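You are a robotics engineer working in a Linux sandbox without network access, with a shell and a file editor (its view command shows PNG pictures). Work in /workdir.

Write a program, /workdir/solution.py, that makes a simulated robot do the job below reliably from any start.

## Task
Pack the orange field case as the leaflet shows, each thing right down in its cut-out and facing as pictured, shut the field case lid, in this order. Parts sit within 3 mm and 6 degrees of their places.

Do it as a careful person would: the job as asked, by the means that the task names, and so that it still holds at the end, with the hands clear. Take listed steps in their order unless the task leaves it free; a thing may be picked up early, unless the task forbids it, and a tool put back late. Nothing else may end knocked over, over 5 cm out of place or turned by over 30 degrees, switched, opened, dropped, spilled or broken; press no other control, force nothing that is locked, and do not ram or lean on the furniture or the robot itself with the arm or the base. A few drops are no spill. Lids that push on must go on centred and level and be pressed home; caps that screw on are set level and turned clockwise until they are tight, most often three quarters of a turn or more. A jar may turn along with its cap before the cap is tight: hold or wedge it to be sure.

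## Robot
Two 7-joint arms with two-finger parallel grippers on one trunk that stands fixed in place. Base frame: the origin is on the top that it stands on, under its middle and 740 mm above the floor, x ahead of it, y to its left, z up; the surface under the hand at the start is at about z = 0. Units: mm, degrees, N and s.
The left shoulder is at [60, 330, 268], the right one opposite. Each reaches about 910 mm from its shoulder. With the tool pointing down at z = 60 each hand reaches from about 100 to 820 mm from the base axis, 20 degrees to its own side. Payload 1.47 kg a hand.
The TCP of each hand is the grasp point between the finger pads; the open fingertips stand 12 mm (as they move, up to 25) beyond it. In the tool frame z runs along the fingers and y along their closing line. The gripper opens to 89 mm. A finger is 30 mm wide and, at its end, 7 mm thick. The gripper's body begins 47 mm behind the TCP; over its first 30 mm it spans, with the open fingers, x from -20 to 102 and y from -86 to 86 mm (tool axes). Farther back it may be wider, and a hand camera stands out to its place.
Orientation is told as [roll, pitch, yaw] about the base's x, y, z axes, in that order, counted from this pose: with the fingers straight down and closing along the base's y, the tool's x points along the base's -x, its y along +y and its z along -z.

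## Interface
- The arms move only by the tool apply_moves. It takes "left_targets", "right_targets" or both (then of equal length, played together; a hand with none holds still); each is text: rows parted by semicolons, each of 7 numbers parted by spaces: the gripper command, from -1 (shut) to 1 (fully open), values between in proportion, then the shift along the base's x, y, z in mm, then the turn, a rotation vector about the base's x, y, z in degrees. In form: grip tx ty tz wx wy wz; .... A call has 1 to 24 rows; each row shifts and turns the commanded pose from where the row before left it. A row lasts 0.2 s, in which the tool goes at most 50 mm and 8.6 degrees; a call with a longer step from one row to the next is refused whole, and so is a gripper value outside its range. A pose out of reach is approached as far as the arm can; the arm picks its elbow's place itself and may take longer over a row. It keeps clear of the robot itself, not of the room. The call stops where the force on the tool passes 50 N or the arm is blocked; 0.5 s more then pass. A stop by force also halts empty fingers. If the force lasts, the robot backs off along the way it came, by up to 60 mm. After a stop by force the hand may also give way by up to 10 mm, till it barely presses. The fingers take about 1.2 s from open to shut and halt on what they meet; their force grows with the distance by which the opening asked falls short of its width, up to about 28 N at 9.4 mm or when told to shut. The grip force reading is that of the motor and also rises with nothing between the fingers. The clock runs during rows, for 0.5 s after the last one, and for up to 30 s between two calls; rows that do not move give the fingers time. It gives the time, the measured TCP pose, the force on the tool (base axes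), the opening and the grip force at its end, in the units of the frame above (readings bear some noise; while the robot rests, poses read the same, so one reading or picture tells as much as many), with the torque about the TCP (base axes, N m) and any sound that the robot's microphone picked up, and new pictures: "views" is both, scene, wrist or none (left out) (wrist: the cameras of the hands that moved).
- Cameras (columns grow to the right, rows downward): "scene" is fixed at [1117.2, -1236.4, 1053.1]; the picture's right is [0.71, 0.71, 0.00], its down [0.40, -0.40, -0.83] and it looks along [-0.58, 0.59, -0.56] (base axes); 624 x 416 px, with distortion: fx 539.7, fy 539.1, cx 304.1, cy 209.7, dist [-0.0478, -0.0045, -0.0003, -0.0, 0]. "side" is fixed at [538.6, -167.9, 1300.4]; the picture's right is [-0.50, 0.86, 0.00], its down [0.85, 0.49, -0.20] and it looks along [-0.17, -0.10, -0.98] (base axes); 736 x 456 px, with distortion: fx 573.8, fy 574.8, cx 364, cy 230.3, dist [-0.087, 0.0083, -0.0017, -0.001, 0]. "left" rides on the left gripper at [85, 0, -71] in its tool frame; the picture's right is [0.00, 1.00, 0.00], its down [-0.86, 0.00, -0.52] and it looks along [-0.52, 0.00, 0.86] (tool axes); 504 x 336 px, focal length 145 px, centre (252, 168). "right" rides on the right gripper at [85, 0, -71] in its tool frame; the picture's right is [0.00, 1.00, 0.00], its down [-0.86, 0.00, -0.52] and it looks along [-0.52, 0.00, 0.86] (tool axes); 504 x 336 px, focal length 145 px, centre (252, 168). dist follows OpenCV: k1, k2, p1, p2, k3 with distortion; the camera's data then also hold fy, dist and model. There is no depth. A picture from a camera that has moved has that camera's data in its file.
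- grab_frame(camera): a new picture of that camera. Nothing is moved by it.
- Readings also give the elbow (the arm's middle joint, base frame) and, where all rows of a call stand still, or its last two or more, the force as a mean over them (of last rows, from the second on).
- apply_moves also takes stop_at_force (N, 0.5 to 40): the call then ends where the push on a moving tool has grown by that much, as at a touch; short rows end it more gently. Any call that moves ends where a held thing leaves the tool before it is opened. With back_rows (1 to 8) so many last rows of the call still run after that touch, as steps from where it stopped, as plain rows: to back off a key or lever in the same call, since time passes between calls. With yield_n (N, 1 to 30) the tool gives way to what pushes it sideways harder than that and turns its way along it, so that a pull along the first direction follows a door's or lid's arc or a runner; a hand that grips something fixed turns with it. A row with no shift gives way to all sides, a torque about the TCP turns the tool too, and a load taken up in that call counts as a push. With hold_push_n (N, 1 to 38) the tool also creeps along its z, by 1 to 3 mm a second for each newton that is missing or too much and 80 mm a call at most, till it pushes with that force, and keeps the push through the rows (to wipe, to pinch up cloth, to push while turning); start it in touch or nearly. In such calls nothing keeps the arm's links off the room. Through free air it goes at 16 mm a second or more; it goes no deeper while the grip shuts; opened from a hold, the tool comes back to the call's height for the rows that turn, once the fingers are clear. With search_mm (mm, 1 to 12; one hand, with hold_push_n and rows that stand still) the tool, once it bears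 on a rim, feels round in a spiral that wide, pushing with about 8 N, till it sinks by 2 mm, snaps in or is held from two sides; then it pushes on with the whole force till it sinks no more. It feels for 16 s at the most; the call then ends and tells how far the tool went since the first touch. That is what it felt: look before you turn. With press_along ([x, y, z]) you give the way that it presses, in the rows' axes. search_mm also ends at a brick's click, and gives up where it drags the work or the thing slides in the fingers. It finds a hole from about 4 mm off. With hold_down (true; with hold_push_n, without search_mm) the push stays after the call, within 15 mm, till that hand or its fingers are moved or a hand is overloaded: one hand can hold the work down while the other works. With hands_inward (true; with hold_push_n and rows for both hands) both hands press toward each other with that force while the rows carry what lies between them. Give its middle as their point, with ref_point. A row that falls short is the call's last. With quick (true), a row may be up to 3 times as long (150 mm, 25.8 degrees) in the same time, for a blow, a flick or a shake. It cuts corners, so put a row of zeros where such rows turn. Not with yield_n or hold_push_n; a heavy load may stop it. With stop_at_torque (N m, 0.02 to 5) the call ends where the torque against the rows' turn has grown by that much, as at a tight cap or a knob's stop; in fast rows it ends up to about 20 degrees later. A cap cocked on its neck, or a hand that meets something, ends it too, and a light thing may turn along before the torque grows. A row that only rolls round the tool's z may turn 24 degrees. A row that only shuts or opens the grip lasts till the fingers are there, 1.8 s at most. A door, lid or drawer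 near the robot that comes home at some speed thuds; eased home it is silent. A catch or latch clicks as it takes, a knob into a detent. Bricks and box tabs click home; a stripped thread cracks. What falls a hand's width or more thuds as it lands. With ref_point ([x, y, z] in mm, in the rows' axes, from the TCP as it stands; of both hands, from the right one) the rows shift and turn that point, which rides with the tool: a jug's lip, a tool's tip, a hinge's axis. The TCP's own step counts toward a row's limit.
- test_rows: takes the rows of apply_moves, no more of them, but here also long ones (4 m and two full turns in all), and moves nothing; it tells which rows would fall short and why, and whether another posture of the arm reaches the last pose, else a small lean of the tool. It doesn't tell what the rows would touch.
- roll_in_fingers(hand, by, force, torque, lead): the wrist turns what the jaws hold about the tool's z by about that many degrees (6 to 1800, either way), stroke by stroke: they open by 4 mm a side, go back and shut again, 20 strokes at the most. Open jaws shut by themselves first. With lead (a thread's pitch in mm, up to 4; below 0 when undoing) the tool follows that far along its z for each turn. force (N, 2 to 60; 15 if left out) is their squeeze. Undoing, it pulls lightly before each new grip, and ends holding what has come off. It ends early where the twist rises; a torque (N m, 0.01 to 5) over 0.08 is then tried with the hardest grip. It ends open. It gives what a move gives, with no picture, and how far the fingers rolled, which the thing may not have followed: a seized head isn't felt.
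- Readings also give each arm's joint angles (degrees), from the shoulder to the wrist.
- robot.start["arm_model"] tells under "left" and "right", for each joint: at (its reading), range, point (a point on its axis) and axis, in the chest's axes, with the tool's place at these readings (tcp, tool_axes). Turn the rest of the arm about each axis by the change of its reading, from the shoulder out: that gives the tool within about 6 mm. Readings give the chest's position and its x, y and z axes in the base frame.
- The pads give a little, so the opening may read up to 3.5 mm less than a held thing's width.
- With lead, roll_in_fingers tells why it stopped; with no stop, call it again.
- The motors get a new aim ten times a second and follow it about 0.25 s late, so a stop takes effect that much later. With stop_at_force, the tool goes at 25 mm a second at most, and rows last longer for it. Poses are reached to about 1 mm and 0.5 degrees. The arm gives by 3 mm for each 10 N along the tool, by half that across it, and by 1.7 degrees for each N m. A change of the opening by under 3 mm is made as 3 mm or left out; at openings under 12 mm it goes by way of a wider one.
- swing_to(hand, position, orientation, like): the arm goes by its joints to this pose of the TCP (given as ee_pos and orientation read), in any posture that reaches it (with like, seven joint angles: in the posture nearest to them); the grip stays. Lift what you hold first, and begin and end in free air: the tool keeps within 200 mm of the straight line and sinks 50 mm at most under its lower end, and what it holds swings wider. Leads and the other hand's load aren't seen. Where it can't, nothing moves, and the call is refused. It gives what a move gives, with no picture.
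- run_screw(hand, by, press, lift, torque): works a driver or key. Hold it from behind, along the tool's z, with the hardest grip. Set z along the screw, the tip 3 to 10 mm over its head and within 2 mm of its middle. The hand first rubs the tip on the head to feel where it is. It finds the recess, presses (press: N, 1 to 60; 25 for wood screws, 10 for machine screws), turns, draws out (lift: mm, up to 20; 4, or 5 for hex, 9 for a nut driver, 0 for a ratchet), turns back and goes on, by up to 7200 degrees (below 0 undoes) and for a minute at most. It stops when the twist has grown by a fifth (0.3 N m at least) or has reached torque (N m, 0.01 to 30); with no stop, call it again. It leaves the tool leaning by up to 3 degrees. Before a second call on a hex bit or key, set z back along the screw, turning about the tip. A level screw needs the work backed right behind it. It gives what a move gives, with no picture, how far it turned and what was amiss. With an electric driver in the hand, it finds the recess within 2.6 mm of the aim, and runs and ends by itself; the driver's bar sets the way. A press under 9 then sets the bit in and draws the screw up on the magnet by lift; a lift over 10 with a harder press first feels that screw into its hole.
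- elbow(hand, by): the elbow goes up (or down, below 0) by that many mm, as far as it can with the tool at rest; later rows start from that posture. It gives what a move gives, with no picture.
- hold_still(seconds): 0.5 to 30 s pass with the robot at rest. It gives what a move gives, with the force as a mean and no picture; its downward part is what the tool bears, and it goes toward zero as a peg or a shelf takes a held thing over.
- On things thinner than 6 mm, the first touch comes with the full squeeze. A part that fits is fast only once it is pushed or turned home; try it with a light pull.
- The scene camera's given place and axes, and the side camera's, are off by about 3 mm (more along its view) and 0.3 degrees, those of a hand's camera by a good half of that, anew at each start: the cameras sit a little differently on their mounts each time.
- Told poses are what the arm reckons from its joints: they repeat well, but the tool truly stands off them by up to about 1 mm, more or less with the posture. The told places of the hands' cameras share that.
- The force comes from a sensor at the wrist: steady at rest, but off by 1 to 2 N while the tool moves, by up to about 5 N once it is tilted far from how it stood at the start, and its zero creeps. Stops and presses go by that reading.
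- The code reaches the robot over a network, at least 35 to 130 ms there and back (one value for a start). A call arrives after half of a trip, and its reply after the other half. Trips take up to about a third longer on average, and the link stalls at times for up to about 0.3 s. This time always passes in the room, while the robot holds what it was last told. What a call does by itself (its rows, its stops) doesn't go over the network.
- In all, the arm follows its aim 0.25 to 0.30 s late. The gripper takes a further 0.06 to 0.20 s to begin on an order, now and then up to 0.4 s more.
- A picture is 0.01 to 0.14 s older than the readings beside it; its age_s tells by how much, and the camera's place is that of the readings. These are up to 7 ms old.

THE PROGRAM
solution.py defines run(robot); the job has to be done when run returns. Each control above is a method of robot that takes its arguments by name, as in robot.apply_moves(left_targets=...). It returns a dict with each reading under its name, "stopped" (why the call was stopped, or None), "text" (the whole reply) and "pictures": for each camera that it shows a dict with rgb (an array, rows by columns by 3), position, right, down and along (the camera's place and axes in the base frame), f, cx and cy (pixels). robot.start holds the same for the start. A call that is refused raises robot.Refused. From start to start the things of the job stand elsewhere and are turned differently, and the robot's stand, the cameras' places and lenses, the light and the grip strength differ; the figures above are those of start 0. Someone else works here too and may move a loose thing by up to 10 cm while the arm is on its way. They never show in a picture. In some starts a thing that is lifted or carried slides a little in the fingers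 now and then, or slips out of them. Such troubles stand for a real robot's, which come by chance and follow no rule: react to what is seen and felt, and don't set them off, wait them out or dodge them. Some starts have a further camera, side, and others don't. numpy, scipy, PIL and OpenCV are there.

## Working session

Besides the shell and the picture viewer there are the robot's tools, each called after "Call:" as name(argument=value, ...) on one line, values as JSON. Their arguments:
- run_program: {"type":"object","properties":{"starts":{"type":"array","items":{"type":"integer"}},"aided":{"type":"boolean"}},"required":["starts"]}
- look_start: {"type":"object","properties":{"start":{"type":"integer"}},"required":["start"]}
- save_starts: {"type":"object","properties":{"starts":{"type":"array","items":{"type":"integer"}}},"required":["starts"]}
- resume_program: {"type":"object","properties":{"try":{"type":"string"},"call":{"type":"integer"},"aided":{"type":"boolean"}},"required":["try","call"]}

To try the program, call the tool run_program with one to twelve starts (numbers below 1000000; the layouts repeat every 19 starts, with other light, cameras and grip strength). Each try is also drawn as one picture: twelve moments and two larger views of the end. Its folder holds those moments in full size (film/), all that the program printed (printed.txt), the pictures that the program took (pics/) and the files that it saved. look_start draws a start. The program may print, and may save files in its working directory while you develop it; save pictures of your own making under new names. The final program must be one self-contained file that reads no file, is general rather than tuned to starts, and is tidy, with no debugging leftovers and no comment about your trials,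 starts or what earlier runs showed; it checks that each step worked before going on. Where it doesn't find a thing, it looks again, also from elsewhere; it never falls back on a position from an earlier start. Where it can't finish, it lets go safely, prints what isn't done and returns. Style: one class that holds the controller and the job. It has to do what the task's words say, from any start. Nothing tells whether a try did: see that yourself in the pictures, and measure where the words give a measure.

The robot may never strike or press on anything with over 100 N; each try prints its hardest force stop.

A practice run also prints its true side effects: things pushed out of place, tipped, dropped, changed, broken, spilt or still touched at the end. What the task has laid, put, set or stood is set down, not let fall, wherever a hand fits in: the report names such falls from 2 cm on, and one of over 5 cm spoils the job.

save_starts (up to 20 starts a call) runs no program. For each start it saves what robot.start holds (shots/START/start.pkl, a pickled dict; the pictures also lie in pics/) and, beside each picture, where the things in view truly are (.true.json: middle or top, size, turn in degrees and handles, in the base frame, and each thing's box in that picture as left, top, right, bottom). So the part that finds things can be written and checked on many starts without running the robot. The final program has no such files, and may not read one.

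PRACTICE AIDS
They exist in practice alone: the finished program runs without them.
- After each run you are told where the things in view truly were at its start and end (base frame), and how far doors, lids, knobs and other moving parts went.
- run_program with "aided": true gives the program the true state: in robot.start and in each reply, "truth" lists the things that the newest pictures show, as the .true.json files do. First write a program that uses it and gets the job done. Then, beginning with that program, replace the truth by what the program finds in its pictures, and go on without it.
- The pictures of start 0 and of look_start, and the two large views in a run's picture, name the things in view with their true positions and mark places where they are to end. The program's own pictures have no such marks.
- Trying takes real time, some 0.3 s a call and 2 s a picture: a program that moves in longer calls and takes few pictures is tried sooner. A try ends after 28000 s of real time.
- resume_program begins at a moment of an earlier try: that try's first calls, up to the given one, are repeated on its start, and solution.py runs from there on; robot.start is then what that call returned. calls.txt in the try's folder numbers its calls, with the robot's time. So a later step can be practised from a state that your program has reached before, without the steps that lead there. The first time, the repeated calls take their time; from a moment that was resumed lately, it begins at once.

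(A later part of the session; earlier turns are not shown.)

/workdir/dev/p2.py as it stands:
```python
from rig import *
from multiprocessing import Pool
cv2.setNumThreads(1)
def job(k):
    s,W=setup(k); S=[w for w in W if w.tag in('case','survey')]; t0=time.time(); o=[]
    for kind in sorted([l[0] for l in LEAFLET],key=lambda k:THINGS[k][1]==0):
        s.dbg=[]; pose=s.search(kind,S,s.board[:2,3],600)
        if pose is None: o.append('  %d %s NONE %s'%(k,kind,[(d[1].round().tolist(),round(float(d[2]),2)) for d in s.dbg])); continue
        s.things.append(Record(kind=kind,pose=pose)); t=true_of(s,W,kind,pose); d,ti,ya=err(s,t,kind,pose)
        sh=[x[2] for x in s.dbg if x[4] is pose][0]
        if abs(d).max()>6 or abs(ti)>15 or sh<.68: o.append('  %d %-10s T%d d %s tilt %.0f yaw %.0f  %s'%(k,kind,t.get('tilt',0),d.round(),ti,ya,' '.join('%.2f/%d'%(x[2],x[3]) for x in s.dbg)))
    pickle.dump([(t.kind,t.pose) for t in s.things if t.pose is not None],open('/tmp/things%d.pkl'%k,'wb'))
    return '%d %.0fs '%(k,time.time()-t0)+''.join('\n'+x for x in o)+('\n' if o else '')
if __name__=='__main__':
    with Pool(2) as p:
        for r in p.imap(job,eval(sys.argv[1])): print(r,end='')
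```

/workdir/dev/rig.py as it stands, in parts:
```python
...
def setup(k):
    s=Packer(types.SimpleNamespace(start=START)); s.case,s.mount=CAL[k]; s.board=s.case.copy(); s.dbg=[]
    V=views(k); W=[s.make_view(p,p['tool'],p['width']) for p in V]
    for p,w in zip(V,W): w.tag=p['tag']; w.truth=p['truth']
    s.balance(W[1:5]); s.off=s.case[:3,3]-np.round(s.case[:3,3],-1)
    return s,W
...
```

```bash
cat /tmp/bash_jobs.1000/0860fd58716e/stdout
```

```text
==> /tmp/p2_new.txt <==
0 23s 1 22s 
  1 drone      T7 d [ 0. -0.  2.] tilt -3 yaw 2  0.60/3680 0.62/3592 0.00/271 0.60/3744 0.37/0
2 21s 
  2 red pot    T0 d [-0.  0.  1.] tilt 1 yaw 0  0.67/499 0.67/344 0.67/501 0.25/439 0.36/278
  2 hub        T90 d [-3. -4.  8.] tilt 8 yaw -1  0.27/1284 0.91/3132 0.82/3084 0.84/2785 0.88/2816
3 14s 4 15s 5 16s 6 23s 7 24s 
  7 red pot    T0 d [1. 1. 1.] tilt 2 yaw 0  0.66/545 0.66/554 0.64/79 0.67/550 0.54/90
8 18s 
  8 drone      T0 d [ 3. -1.  6.] tilt 6 yaw 2  0.72/3107
9 21s 10 19s 11 21s 
  11 drone      T0 d [ 3. -0.  8.] tilt 10 yaw -5  0.70/3038 0.70/3597 0.00/13 0.68/4156 0.00/382
12 18s 13 32s 
  13 drone      T0 d [1. 0. 2.] tilt 2 yaw -1  0.64/3017 0.63/3564 0.00/390 0.57/3690 0.54/2969
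14 27s 15 23s 
  15 green box  T11 d [ 2.  3. -7.] tilt -11 yaw 1  0.86/1686
16 32s 
  16 pack       T0 d [ 0.  0. -0.] tilt 1 yaw 0  0.51/1346 0.48/1291 0.63/1206 0.46/1403 0.48/1299
  16 pack NONE [([435.0, -555.0, 24.0], 0.52), ([435.0, -500.0, 24.0], 0.46), ([435.0, -605.0, 24.0], 0.46), ([400.0, -510.0, 24.0], 0.47), ([395.0, -555.0, 24.0], 0.51)]
  16 pack NONE [([435.0, -555.0, 24.0], 0.51), ([435.0, -500.0, 24.0], 0.47), ([435.0, -605.0, 24.0], 0.46), ([400.0, -510.0, 24.0], 0.47), ([395.0, -555.0, 24.0], 0.51)]
  16 pack NONE [([435.0, -555.0, 24.0], 0.52), ([435.0, -500.0, 24.0], 0.47), ([435.0, -605.0, 24.0], 0.46), ([400.0, -510.0, 24.0], 0.47), ([395.0, -555.0, 24.0], 0.5)]
  16 green box  T0 d [158. -49.  -8.] tilt 90 yaw 63  0.70/1734 0.72/1645 0.64/3218 0.57/3160 0.57/3551
  16 teal pot NONE [([550.0, 120.0, 24.0], 0.54), ([555.0, 150.0, 15.0], 0.31), ([430.0, -500.0, 24.0], 0.11), ([400.0, -500.0, 24.0], 0.05)]
  16 drone NONE [([555.0, 125.0, 47.0], 0.37), ([355.0, -610.0, 47.0], 0.0), ([315.0, -5.0, 47.0], 0.0)]
17 22s 18 25s 
  18 green box  T0 d [ 1. -1.  0.] tilt 2 yaw 2  0.66/1716 0.65/1663 0.66/1685 0.66/1708 0.65/1657

==> /tmp/m1_new.txt <==
109 6_start7 pack T 0 [5.0, -251.0, 27.0] yyy err [-39.6, 51.0, -0.5] 0 -34 [0.96, 1309.53, 1.87, 1.0, 1.87, 0.94] []
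128 7_start19 pack T 0 [17.0, -126.0, 49.0] nny err [-5.3, -42.0, -22.2] 0 0 [0.06, 379.06, 0.0, 0.0, 0.0, 0.87] []
130 7_start19 pack T 90 [-22.0, -329.0, 19.0] yny err [1.0, 0.7, -0.5] 0  [0.9, 2520.34, 0.07, 1.0, 0.0, 0.69] []
131 7_start19 pack T 90 [-22.0, -329.0, 19.0] yny err [0.9, 0.6, -0.5] 0  [0.94, 2320.39, 0.16, 1.0, 0.15, 0.72] []
84 [ 0.67  1.26 50.64] 1.792399219104222

==> /tmp/m1_old.txt <==
109 6_start7 pack T 0 [5.0, -251.0, 27.0] yyy err [-39.6, 51.0, -0.5] 0 -34 [0.95, 1396.25, 1.9, 1.0, 1.9, 0.94] []
128 7_start19 pack T 0 [17.0, -126.0, 49.0] nny err [-5.3, -42.0, -22.2] 0 0 [0.53, 1227.03, 0.14, 0.0, 0.0, 0.58] []
130 7_start19 pack T 90 [-22.0, -329.0, 19.0] yny err [1.0, 0.7, -0.5] 0  [0.9, 2520.34, 0.07, 1.0, 0.0, 0.69] []
131 7_start19 pack T 90 [-22.0, -329.0, 19.0] yny err [0.9, 0.6, -0.5] 0  [0.94, 2320.39, 0.16, 1.0, 0.15, 0.72] []
84 [ 0.67  1.26 50.64] 1.6628395602816628

==> /tmp/m2_new.txt <==
12 0_start38 pack T 93 [-3.0, -49.0, 68.0] yny err [0.3, -0.2, -0.7] -1  [0.99, 2462.4, 0.01, 0.0, 0.0, 0.9] []
27 0_start39 pack T 90 [22.0, -89.0, 61.0] yny err [-0.3, 0.3, -0.5] 0  [0.99, 2437.13, 0.1, 1.0, 0.09, 0.8] []
44 0_start41 pack T 67 [5.0, -111.0, 74.0] yny err [0.0, -1.0, -0.3] 1  [0.99, 899.22, 0.04, 0.0, 0.04, 0.75] []
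45 0_start41 pack T 67 [5.0, -111.0, 74.0] yny err [0.2, 0.7, -0.7] 39  [0.99, 712.47, 0.08, 0.0, 0.0, 0.6] []
46 0_start41 pack T 67 [5.0, -111.0, 74.0] yyy err [0.3, 1.0, 0.7] 7  [0.94, 800.87, 0.47, 0.0, 0.47, 0.7] []
56 0_start42 pack T 0 [15.0, -127.0, 49.0] yyy err [-3.5, 46.7, 11.5] 90 23 [1.0, 2479.35, 0.21, 1.0, 0.0, 0.8] []
87 0_start45 pack T 90 [5.0, -277.0, 18.0] yny err [-0.4, -0.4, 0.5] 0  [0.99, 782.75, 0.0, 1.0, 0.0, 0.91] []
88 0_start45 pack T 90 [5.0, -277.0, 18.0] nnn err [2.6, -8.6, 28.5] 16  [0.47, 314.04, 0.0, 0.0, 0.0, 0.54] []
89 0_start45 pack T 90 [5.0, -277.0, 18.0] yny err [-0.3, -0.6, 0.5] 0  [0.99, 1077.64, 0.0, 1.0, 0.0, 0.92] []
90 0_start45 pack T 90 [5.0, -277.0, 18.0] yny err [-0.8, -0.4, 0.5] 0  [0.99, 1796.53, 0.11, 1.0, 0.0, 0.96] []
91 0_start45 pack T 0 [5.0, -307.0, 26.0] yny err [-0.6, 29.6, -7.5] 90 -1 [0.99, 1786.36, 0.0, 1.0, 0.0, 0.91] []
92 0_start45 pack T 0 [5.0, -307.0, 26.0] yny err [-0.2, 29.4, -7.5] 90 -1 [0.98, 2103.72, 0.0, 1.0, 0.0, 0.98] []
94 0_start45 pack T 0 [5.0, -307.0, 26.0] yyy err [-0.3, 29.8, -7.5] 90 -1 [0.97, 1356.28, 0.22, 1.0, 0.0, 1.0] []
95 0_start45 pack T 0 [5.0, -307.0, 26.0] yny err [-0.3, 29.6, -7.5] 90 -1 [0.99, 2125.25, 0.0, 1.0, 0.0, 0.97] []
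96 0_start45 pack T 90 [5.0, -277.0, 18.0] yny err [-0.5, 0.0, 0.5] 0  [0.97, 1591.8, 0.04, 1.0, 0.0, 0.95] []
97 0_start45 pack T 0 [5.0, -307.0, 26.0] yny err [-0.3, 30.2, -7.5] 90 179 [0.96, 1876.71, 0.0, 1.0, 0.0, 0.9] []
98 0_start45 pack T 0 [5.0, -307.0, 26.0] yyy err [-0.3, 29.8, -7.5] 90 -1 [0.98, 1713.83, 0.23, 1.0, 0.0, 0.95] []
99 0_start45 pack T 0 [5.0, -307.0, 26.0] yny err [-0.5, 29.8, -7.5] 90 179 [0.98, 1552.69, 0.16, 1.0, 0.0, 1.0] []
100 0_start45 pack T 0 [5.0, -307.0, 26.0] yny err [-0.0, 29.4, -7.5] 90 -1 [0.97, 838.44, 0.0, 1.0, 0.0, 0.97] []
105 0_start45 pack T 0 [5.0, -307.0, 26.0] yny err [-0.5, 29.5, -7.5] 90 -1 [0.98, 1862.11, 0.0, 1.0, 0.0, 0.99] []
106 0_start45 pack T 0 [5.0, -307.0, 26.0] yny err [-0.6, 29.6, -7.5] 90 -1 [0.98, 1814.06, 0.0, 1.0, 0.0, 1.0] []
108 0_start45 pack T 0 [5.0, -307.0, 26.0] yny err [-0.7, 29.5, -7.5] 90 0 [0.98, 2261.39, 0.08, 1.0, 0.01, 0.78] []
41 [ 0.96 30.7  41.37] 6.834676963527028

==> /tmp/m2_old.txt <==
12 0_start38 pack T 93 [-3.0, -49.0, 68.0] yny err [0.3, -0.2, -0.7] -1  [0.99, 2510.35, 0.01, 0.0, 0.0, 0.9] []
24 0_start39 pack T 90 [33.0, -232.0, 19.0] yny err [-0.6, 0.6, -0.5] 0  [0.97, 2407.22, 0.03, 1.0, 0.0, 0.68] []
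27 0_start39 pack T 90 [22.0, -89.0, 61.0] yny err [-0.3, 0.3, -0.5] 0  [0.99, 2460.31, 0.1, 1.0, 0.09, 0.8] []
44 0_start41 pack T 67 [5.0, -111.0, 74.0] yny err [0.0, -1.0, -0.3] 1  [0.99, 2336.4, 0.07, 0.0, 0.07, 0.75] []
45 0_start41 pack T 67 [5.0, -111.0, 74.0] yyy err [-0.0, 1.1, 0.8] 7  [0.98, 2005.54, 0.23, 0.0, 0.23, 0.72] []
46 0_start41 pack T 67 [5.0, -111.0, 74.0] yyy err [0.3, 0.9, 0.7] 7  [0.97, 2130.17, 0.29, 0.0, 0.29, 0.69] []
56 0_start42 pack T 0 [15.0, -127.0, 49.0] yyy err [-3.5, 46.7, 11.5] 90 23 [1.0, 2483.31, 0.24, 1.0, 0.0, 0.8] []
87 0_start45 pack T 90 [5.0, -277.0, 18.0] yny err [-0.3, -0.5, 0.5] 0  [0.99, 931.93, 0.0, 1.0, 0.0, 0.91] []
88 0_start45 pack T 90 [5.0, -277.0, 18.0] yny err [8.9, -6.7, 43.5] 8  [0.74, 1781.97, 0.0, 0.0, 0.0, 0.65] []
89 0_start45 pack T 90 [5.0, -277.0, 18.0] nnn err [2.6, -8.6, 28.5] 16  [0.66, 1703.42, 0.0, 0.0, 0.0, 0.42] []
90 0_start45 pack T 90 [5.0, -277.0, 18.0] yny err [-0.8, -0.4, 0.5] 0  [0.99, 1911.66, 0.11, 1.0, 0.0, 0.96] []
91 0_start45 pack T 0 [5.0, -307.0, 26.0] yny err [-0.6, 29.6, -7.5] 90 -1 [0.99, 1939.5, 0.0, 1.0, 0.0, 0.91] []
92 0_start45 pack T 0 [5.0, -307.0, 26.0] yny err [-0.2, 30.2, -7.5] 90 179 [0.97, 2128.23, 0.0, 1.0, 0.0, 0.97] []
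93 0_start45 pack T 90 [5.0, -277.0, 18.0] yny err [-0.3, -0.6, 0.5] 0  [0.99, 2127.42, 0.0, 1.0, 0.0, 0.93] []
94 0_start45 pack T 0 [5.0, -307.0, 26.0] nyn err [19.1, 16.8, 20.6] 88 12 [0.83, 1699.74, 0.44, 0.0, 0.0, 0.25] []
95 0_start45 pack T 0 [5.0, -307.0, 26.0] yny err [-0.3, 30.4, -7.5] 90 179 [0.96, 2212.54, 0.0, 1.0, 0.0, 0.97] []
96 0_start45 pack T 90 [5.0, -277.0, 18.0] yny err [-0.5, 0.0, 0.5] 0  [0.97, 1837.75, 0.04, 1.0, 0.0, 0.95] []
97 0_start45 pack T 0 [5.0, -307.0, 26.0] yny err [-0.3, 29.4, -7.5] 90 -1 [0.98, 1855.93, 0.0, 1.0, 0.0, 0.9] []
98 0_start45 pack T 0 [5.0, -307.0, 26.0] yny err [-0.3, 29.8, -7.5] 90 -1 [0.98, 1909.97, 0.0, 1.0, 0.0, 0.95] []
99 0_start45 pack T 0 [5.0, -307.0, 26.0] nnn err [15.0, 18.7, 21.9] 82 80 [0.79, 2143.66, 0.18, 0.0, 0.0, 0.28] []
100 0_start45 pack T 0 [5.0, -307.0, 26.0] nnn err [0.4, 3.7, 2.7] 1 -1 [0.71, 819.92, 0.0, 1.0, 0.0, 0.21] []
102 0_start45 pack T 0 [5.0, -307.0, 26.0] nnn err [0.4, 3.7, 2.7] 1 -1 [0.77, 1295.8, 0.2, 1.0, 0.0, 0.21] []
103 0_start45 pack T 0 [5.0, -307.0, 26.0] nyn err [0.4, 3.7, 2.7] 1 -1 [0.77, 1302.6, 0.31, 1.0, 0.0, 0.22] []
104 0_start45 pack T 0 [5.0, -307.0, 26.0] yyn err [-5.6, 20.6, 6.5] 142 22 [0.84, 924.85, 0.55, 0.0, 0.0, 0.33] []
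105 0_start45 pack T 0 [5.0, -307.0, 26.0] yny err [-0.5, 29.5, -7.5] 90 -1 [0.98, 1862.1, 0.0, 1.0, 0.0, 0.98] []
106 0_start45 pack T 0 [5.0, -307.0, 26.0] yny err [-0.6, 29.6, -7.5] 90 -1 [0.99, 1947.03, 0.0, 1.0, 0.0, 1.0] []
108 0_start45 pack T 0 [5.0, -307.0, 26.0] yny err [-0.7, 29.5, -7.5] 90 0 [0.98, 2275.58, 0.14, 1.0, 0.04, 0.77] []
41 [ 1.08 31.28 46.89] 6.092840677354394
```

```bash
cd /workdir/dev; export OMP_NUM_THREADS=1 OPENBLAS_NUM_THREADS=1; SRC=src_v7 python p2.py "[1,2,7,13,16,18]"; sed -i 's/    s.balance(W\[1:5\]);/    hasattr(s,"balance_roughly") and s.balance_roughly(W[0]); s.balance(W[1:5]); hasattr(s,"develop") and [s.develop(w) for w in W];/' rig.py; python p2.py "[1,2,7,13,16,18]"; cat c1.py c2.py lt.py
```

```text
1 20s 2 22s 
  2 drone      T0 d [ 4. -1.  7.] tilt 4 yaw 2  0.72/3072 0.72/3352 0.00/16 0.72/3856 0.00/26
  2 hub        T90 d [-2. -5.  8.] tilt 3 yaw -1  0.27/1241 0.99/3083 0.98/2815 0.97/2821 0.95/2988
7 25s 
  7 drone      T0 d [0. 0. 1.] tilt 2 yaw -1  0.66/3144 0.67/3535 0.67/3540 0.00/60 0.63/3910
13 23s 16 22s 18 27s from rp import *
from multiprocessing import Pool
import os
cv2.setNumThreads(1)
G=[(1,1,1),(.63,1,1.33),(1.35,1,.7),(1.05,.78,.68),(1,.65,1),(.8,1.3,.8),(1.3,1,1.3),(.65,.65,.65),(1.35,1.35,1.35)]
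def job(run):
    f='/tmp/found_%s.pkl'%run
    if not os.path.exists(f):
        s,V=begin(run); s.update_things(V[1:]); pickle.dump([(t.kind,t.pose) for t in s.things],open(f,'wb'))
    T=pickle.load(open(f,'rb')); o=[]
    for g in G:
        s,V=begin(run,14,g); s.things=[Record(kind=k,pose=p,slot=None) for k,p in T]; r=list(s.score)
        for t in s.things:
            if t.pose is None: r.append(0); continue
            near=sorted((v for v in V[1:] if s.visible(v,t.pose[None,:3,3],s.case_solids())[0]),key=lambda v:np.linalg.norm(s.eye(v)-t.pose[:3,3]))[:4]
            r.append(s.agreement(t.kind,t.pose,near,s.occluders(t.pose[:3,3],[t],4))[0])
        o.append(r)
    return o
if __name__=='__main__':
    runs=['024_start648210']+['023_start%d'%k for k in (1007,1008,1011,1012,1015,1018)]+['024_start%d'%k for k in (1021,1022)]
    with Pool(2) as p: R=np.array(p.map(job,runs,1))
    np.set_printoptions(linewidth=200); print('spot fit',[l[0] for l in LEAFLET]); print(runs[0],(100*R[0,0]).round().astype(int))
    for i,g in enumerate(G): print('%-20s'%(g,),'mean',(100*R[1:,i].mean(0)).round().astype(int),'min',(100*R[1:,i].min(0)).round().astype(int))
from rp import *
from multiprocessing import Pool
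import os
cv2.setNumThreads(1)
G=[(1,1,1),(.63,1,1.33),(1.35,1,.7),(.65,.65,.65),(1.35,1.35,1.35)]
def job(run):
    o=[]
    for g in G:
        s,V=begin(run,5,g); c=s.case.copy(); r=[*s.score,np.linalg.norm(c[:2,3]-np.round(c[:2,3],-1))]
        s.case=c@nudge([7,-6,0,0,0,2.5]); ok=s.fit_case([V[1]],(12,6,3,2,1.5)); o.append(r+[ok,np.linalg.norm((s.case-c)[:2,3])])
    return o
if __name__=='__main__':
    runs=[os.path.basename(d) for d in sorted(glob.glob('/workdir/runs/02[34]_*'))]
    with Pool(2) as p: R=np.array(p.map(job,runs,1))
    for i,g in enumerate(G): print(g,'min',R[:,i].min(0).round(2),'max',R[:,i].max(0).round(2))
from rp import *
import os
from multiprocessing import Pool
cv2.setNumThreads(1)
def job(k):
    st=pickle.load(open('/workdir/shots/%d/start.pkl'%k,'rb')); s=Packer(types.SimpleNamespace(start=st))
    v=s.make_view(st['pictures']['right'],s.pose(),88.7)
    cx={0:320,5:320,12:320,14:320,4:370,17:370}.get(k%19,420); s.case=frame((cx,-250,0))
    # table wood just off the board, and the mat
    def col(P):
        P=np.array(P,float); ok=s.visible(v,P,s.case_solids()); 
        return np.median(sample(v.rgb,s.project(v,P))[ok],0) if ok.sum()>3 else np.full(3,np.nan)
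    wood=col(lattice(np.linspace(cx-100,cx+120,12),np.linspace(-760,-690,6),[0]))
    g=v.rgb.mean(-1); noise=np.median(abs(g-cv2.GaussianBlur(g,(0,0),1.2))[285:330,180:320])
    sharp=np.percentile(abs(cv2.Laplacian(cv2.GaussianBlur(g,(0,0),.6),cv2.CV_32F)),99)
    return k,wood[0]/wood[1],wood[2]/wood[1],wood[1],g.mean(),noise,sharp
if __name__=='__main__':
    old=pickle.load(open('/tmp/lt.pkl','rb')) if os.path.exists('/tmp/lt.pkl') else []
    ks=sorted(set(int(x) for x in os.listdir('/workdir/shots'))-{r[0] for r in old})
    with Pool(2) as p: R=old+p.map(job,ks)
    pickle.dump(R,open('/tmp/lt.pkl','wb')); R=np.array(R); print(len(R))
    for i,n in enumerate(('R/G','B/G','G','mean','noise','sharp'),1):
        o=R[np.argsort(R[:,i])]; o=o[~np.isnan(o[:,i])]
        print(n,'med %.2f'%np.median(o[:,i]),'low',' '.join('%d:%.2f'%(r[0],r[i]) for r in o[:5]),'high',' '.join('%d:%.2f'%(r[0],r[i]) for r in o[-6:]))multiprocessing.pool.RemoteTraceback: 
"""
Traceback (most recent call last):
  File "/workdir/dev/p2.py", line 5, in job
    s,W=setup(k); S=[w for w in W if w.tag in('case','survey')]; t0=time.time(); o=[]
        ~~~~~^^^
  File "/workdir/dev/rig.py", line 17, in setup
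    s.balance(W[1:5]); s.off=s.case[:3,3]-np.round(s.case[:3,3],-1)
    ^^^^^^^^^
AttributeError: 'Packer' object has no attribute 'balance'
"""

The above exception was the direct cause of the following exception:

Traceback (most recent call last):
  File "/workdir/dev/p2.py", line 16, in <module>
    for r in p.imap(job,eval(sys.argv[1])): print(r,end='')
             ~~~~~~^^^^^^^^^^^^^^^^^^^^^^^
AttributeError: 'Packer' object has no attribute 'balance'
```

```bash
cd /workdir; python dev/final.py; wc solution.py; rm -rf src_v8; cp -r src src_v8
```

```text
unused def __init__
1502 lines; longest 140 over 140: 0
 1502 10757 87794 solution.py
```

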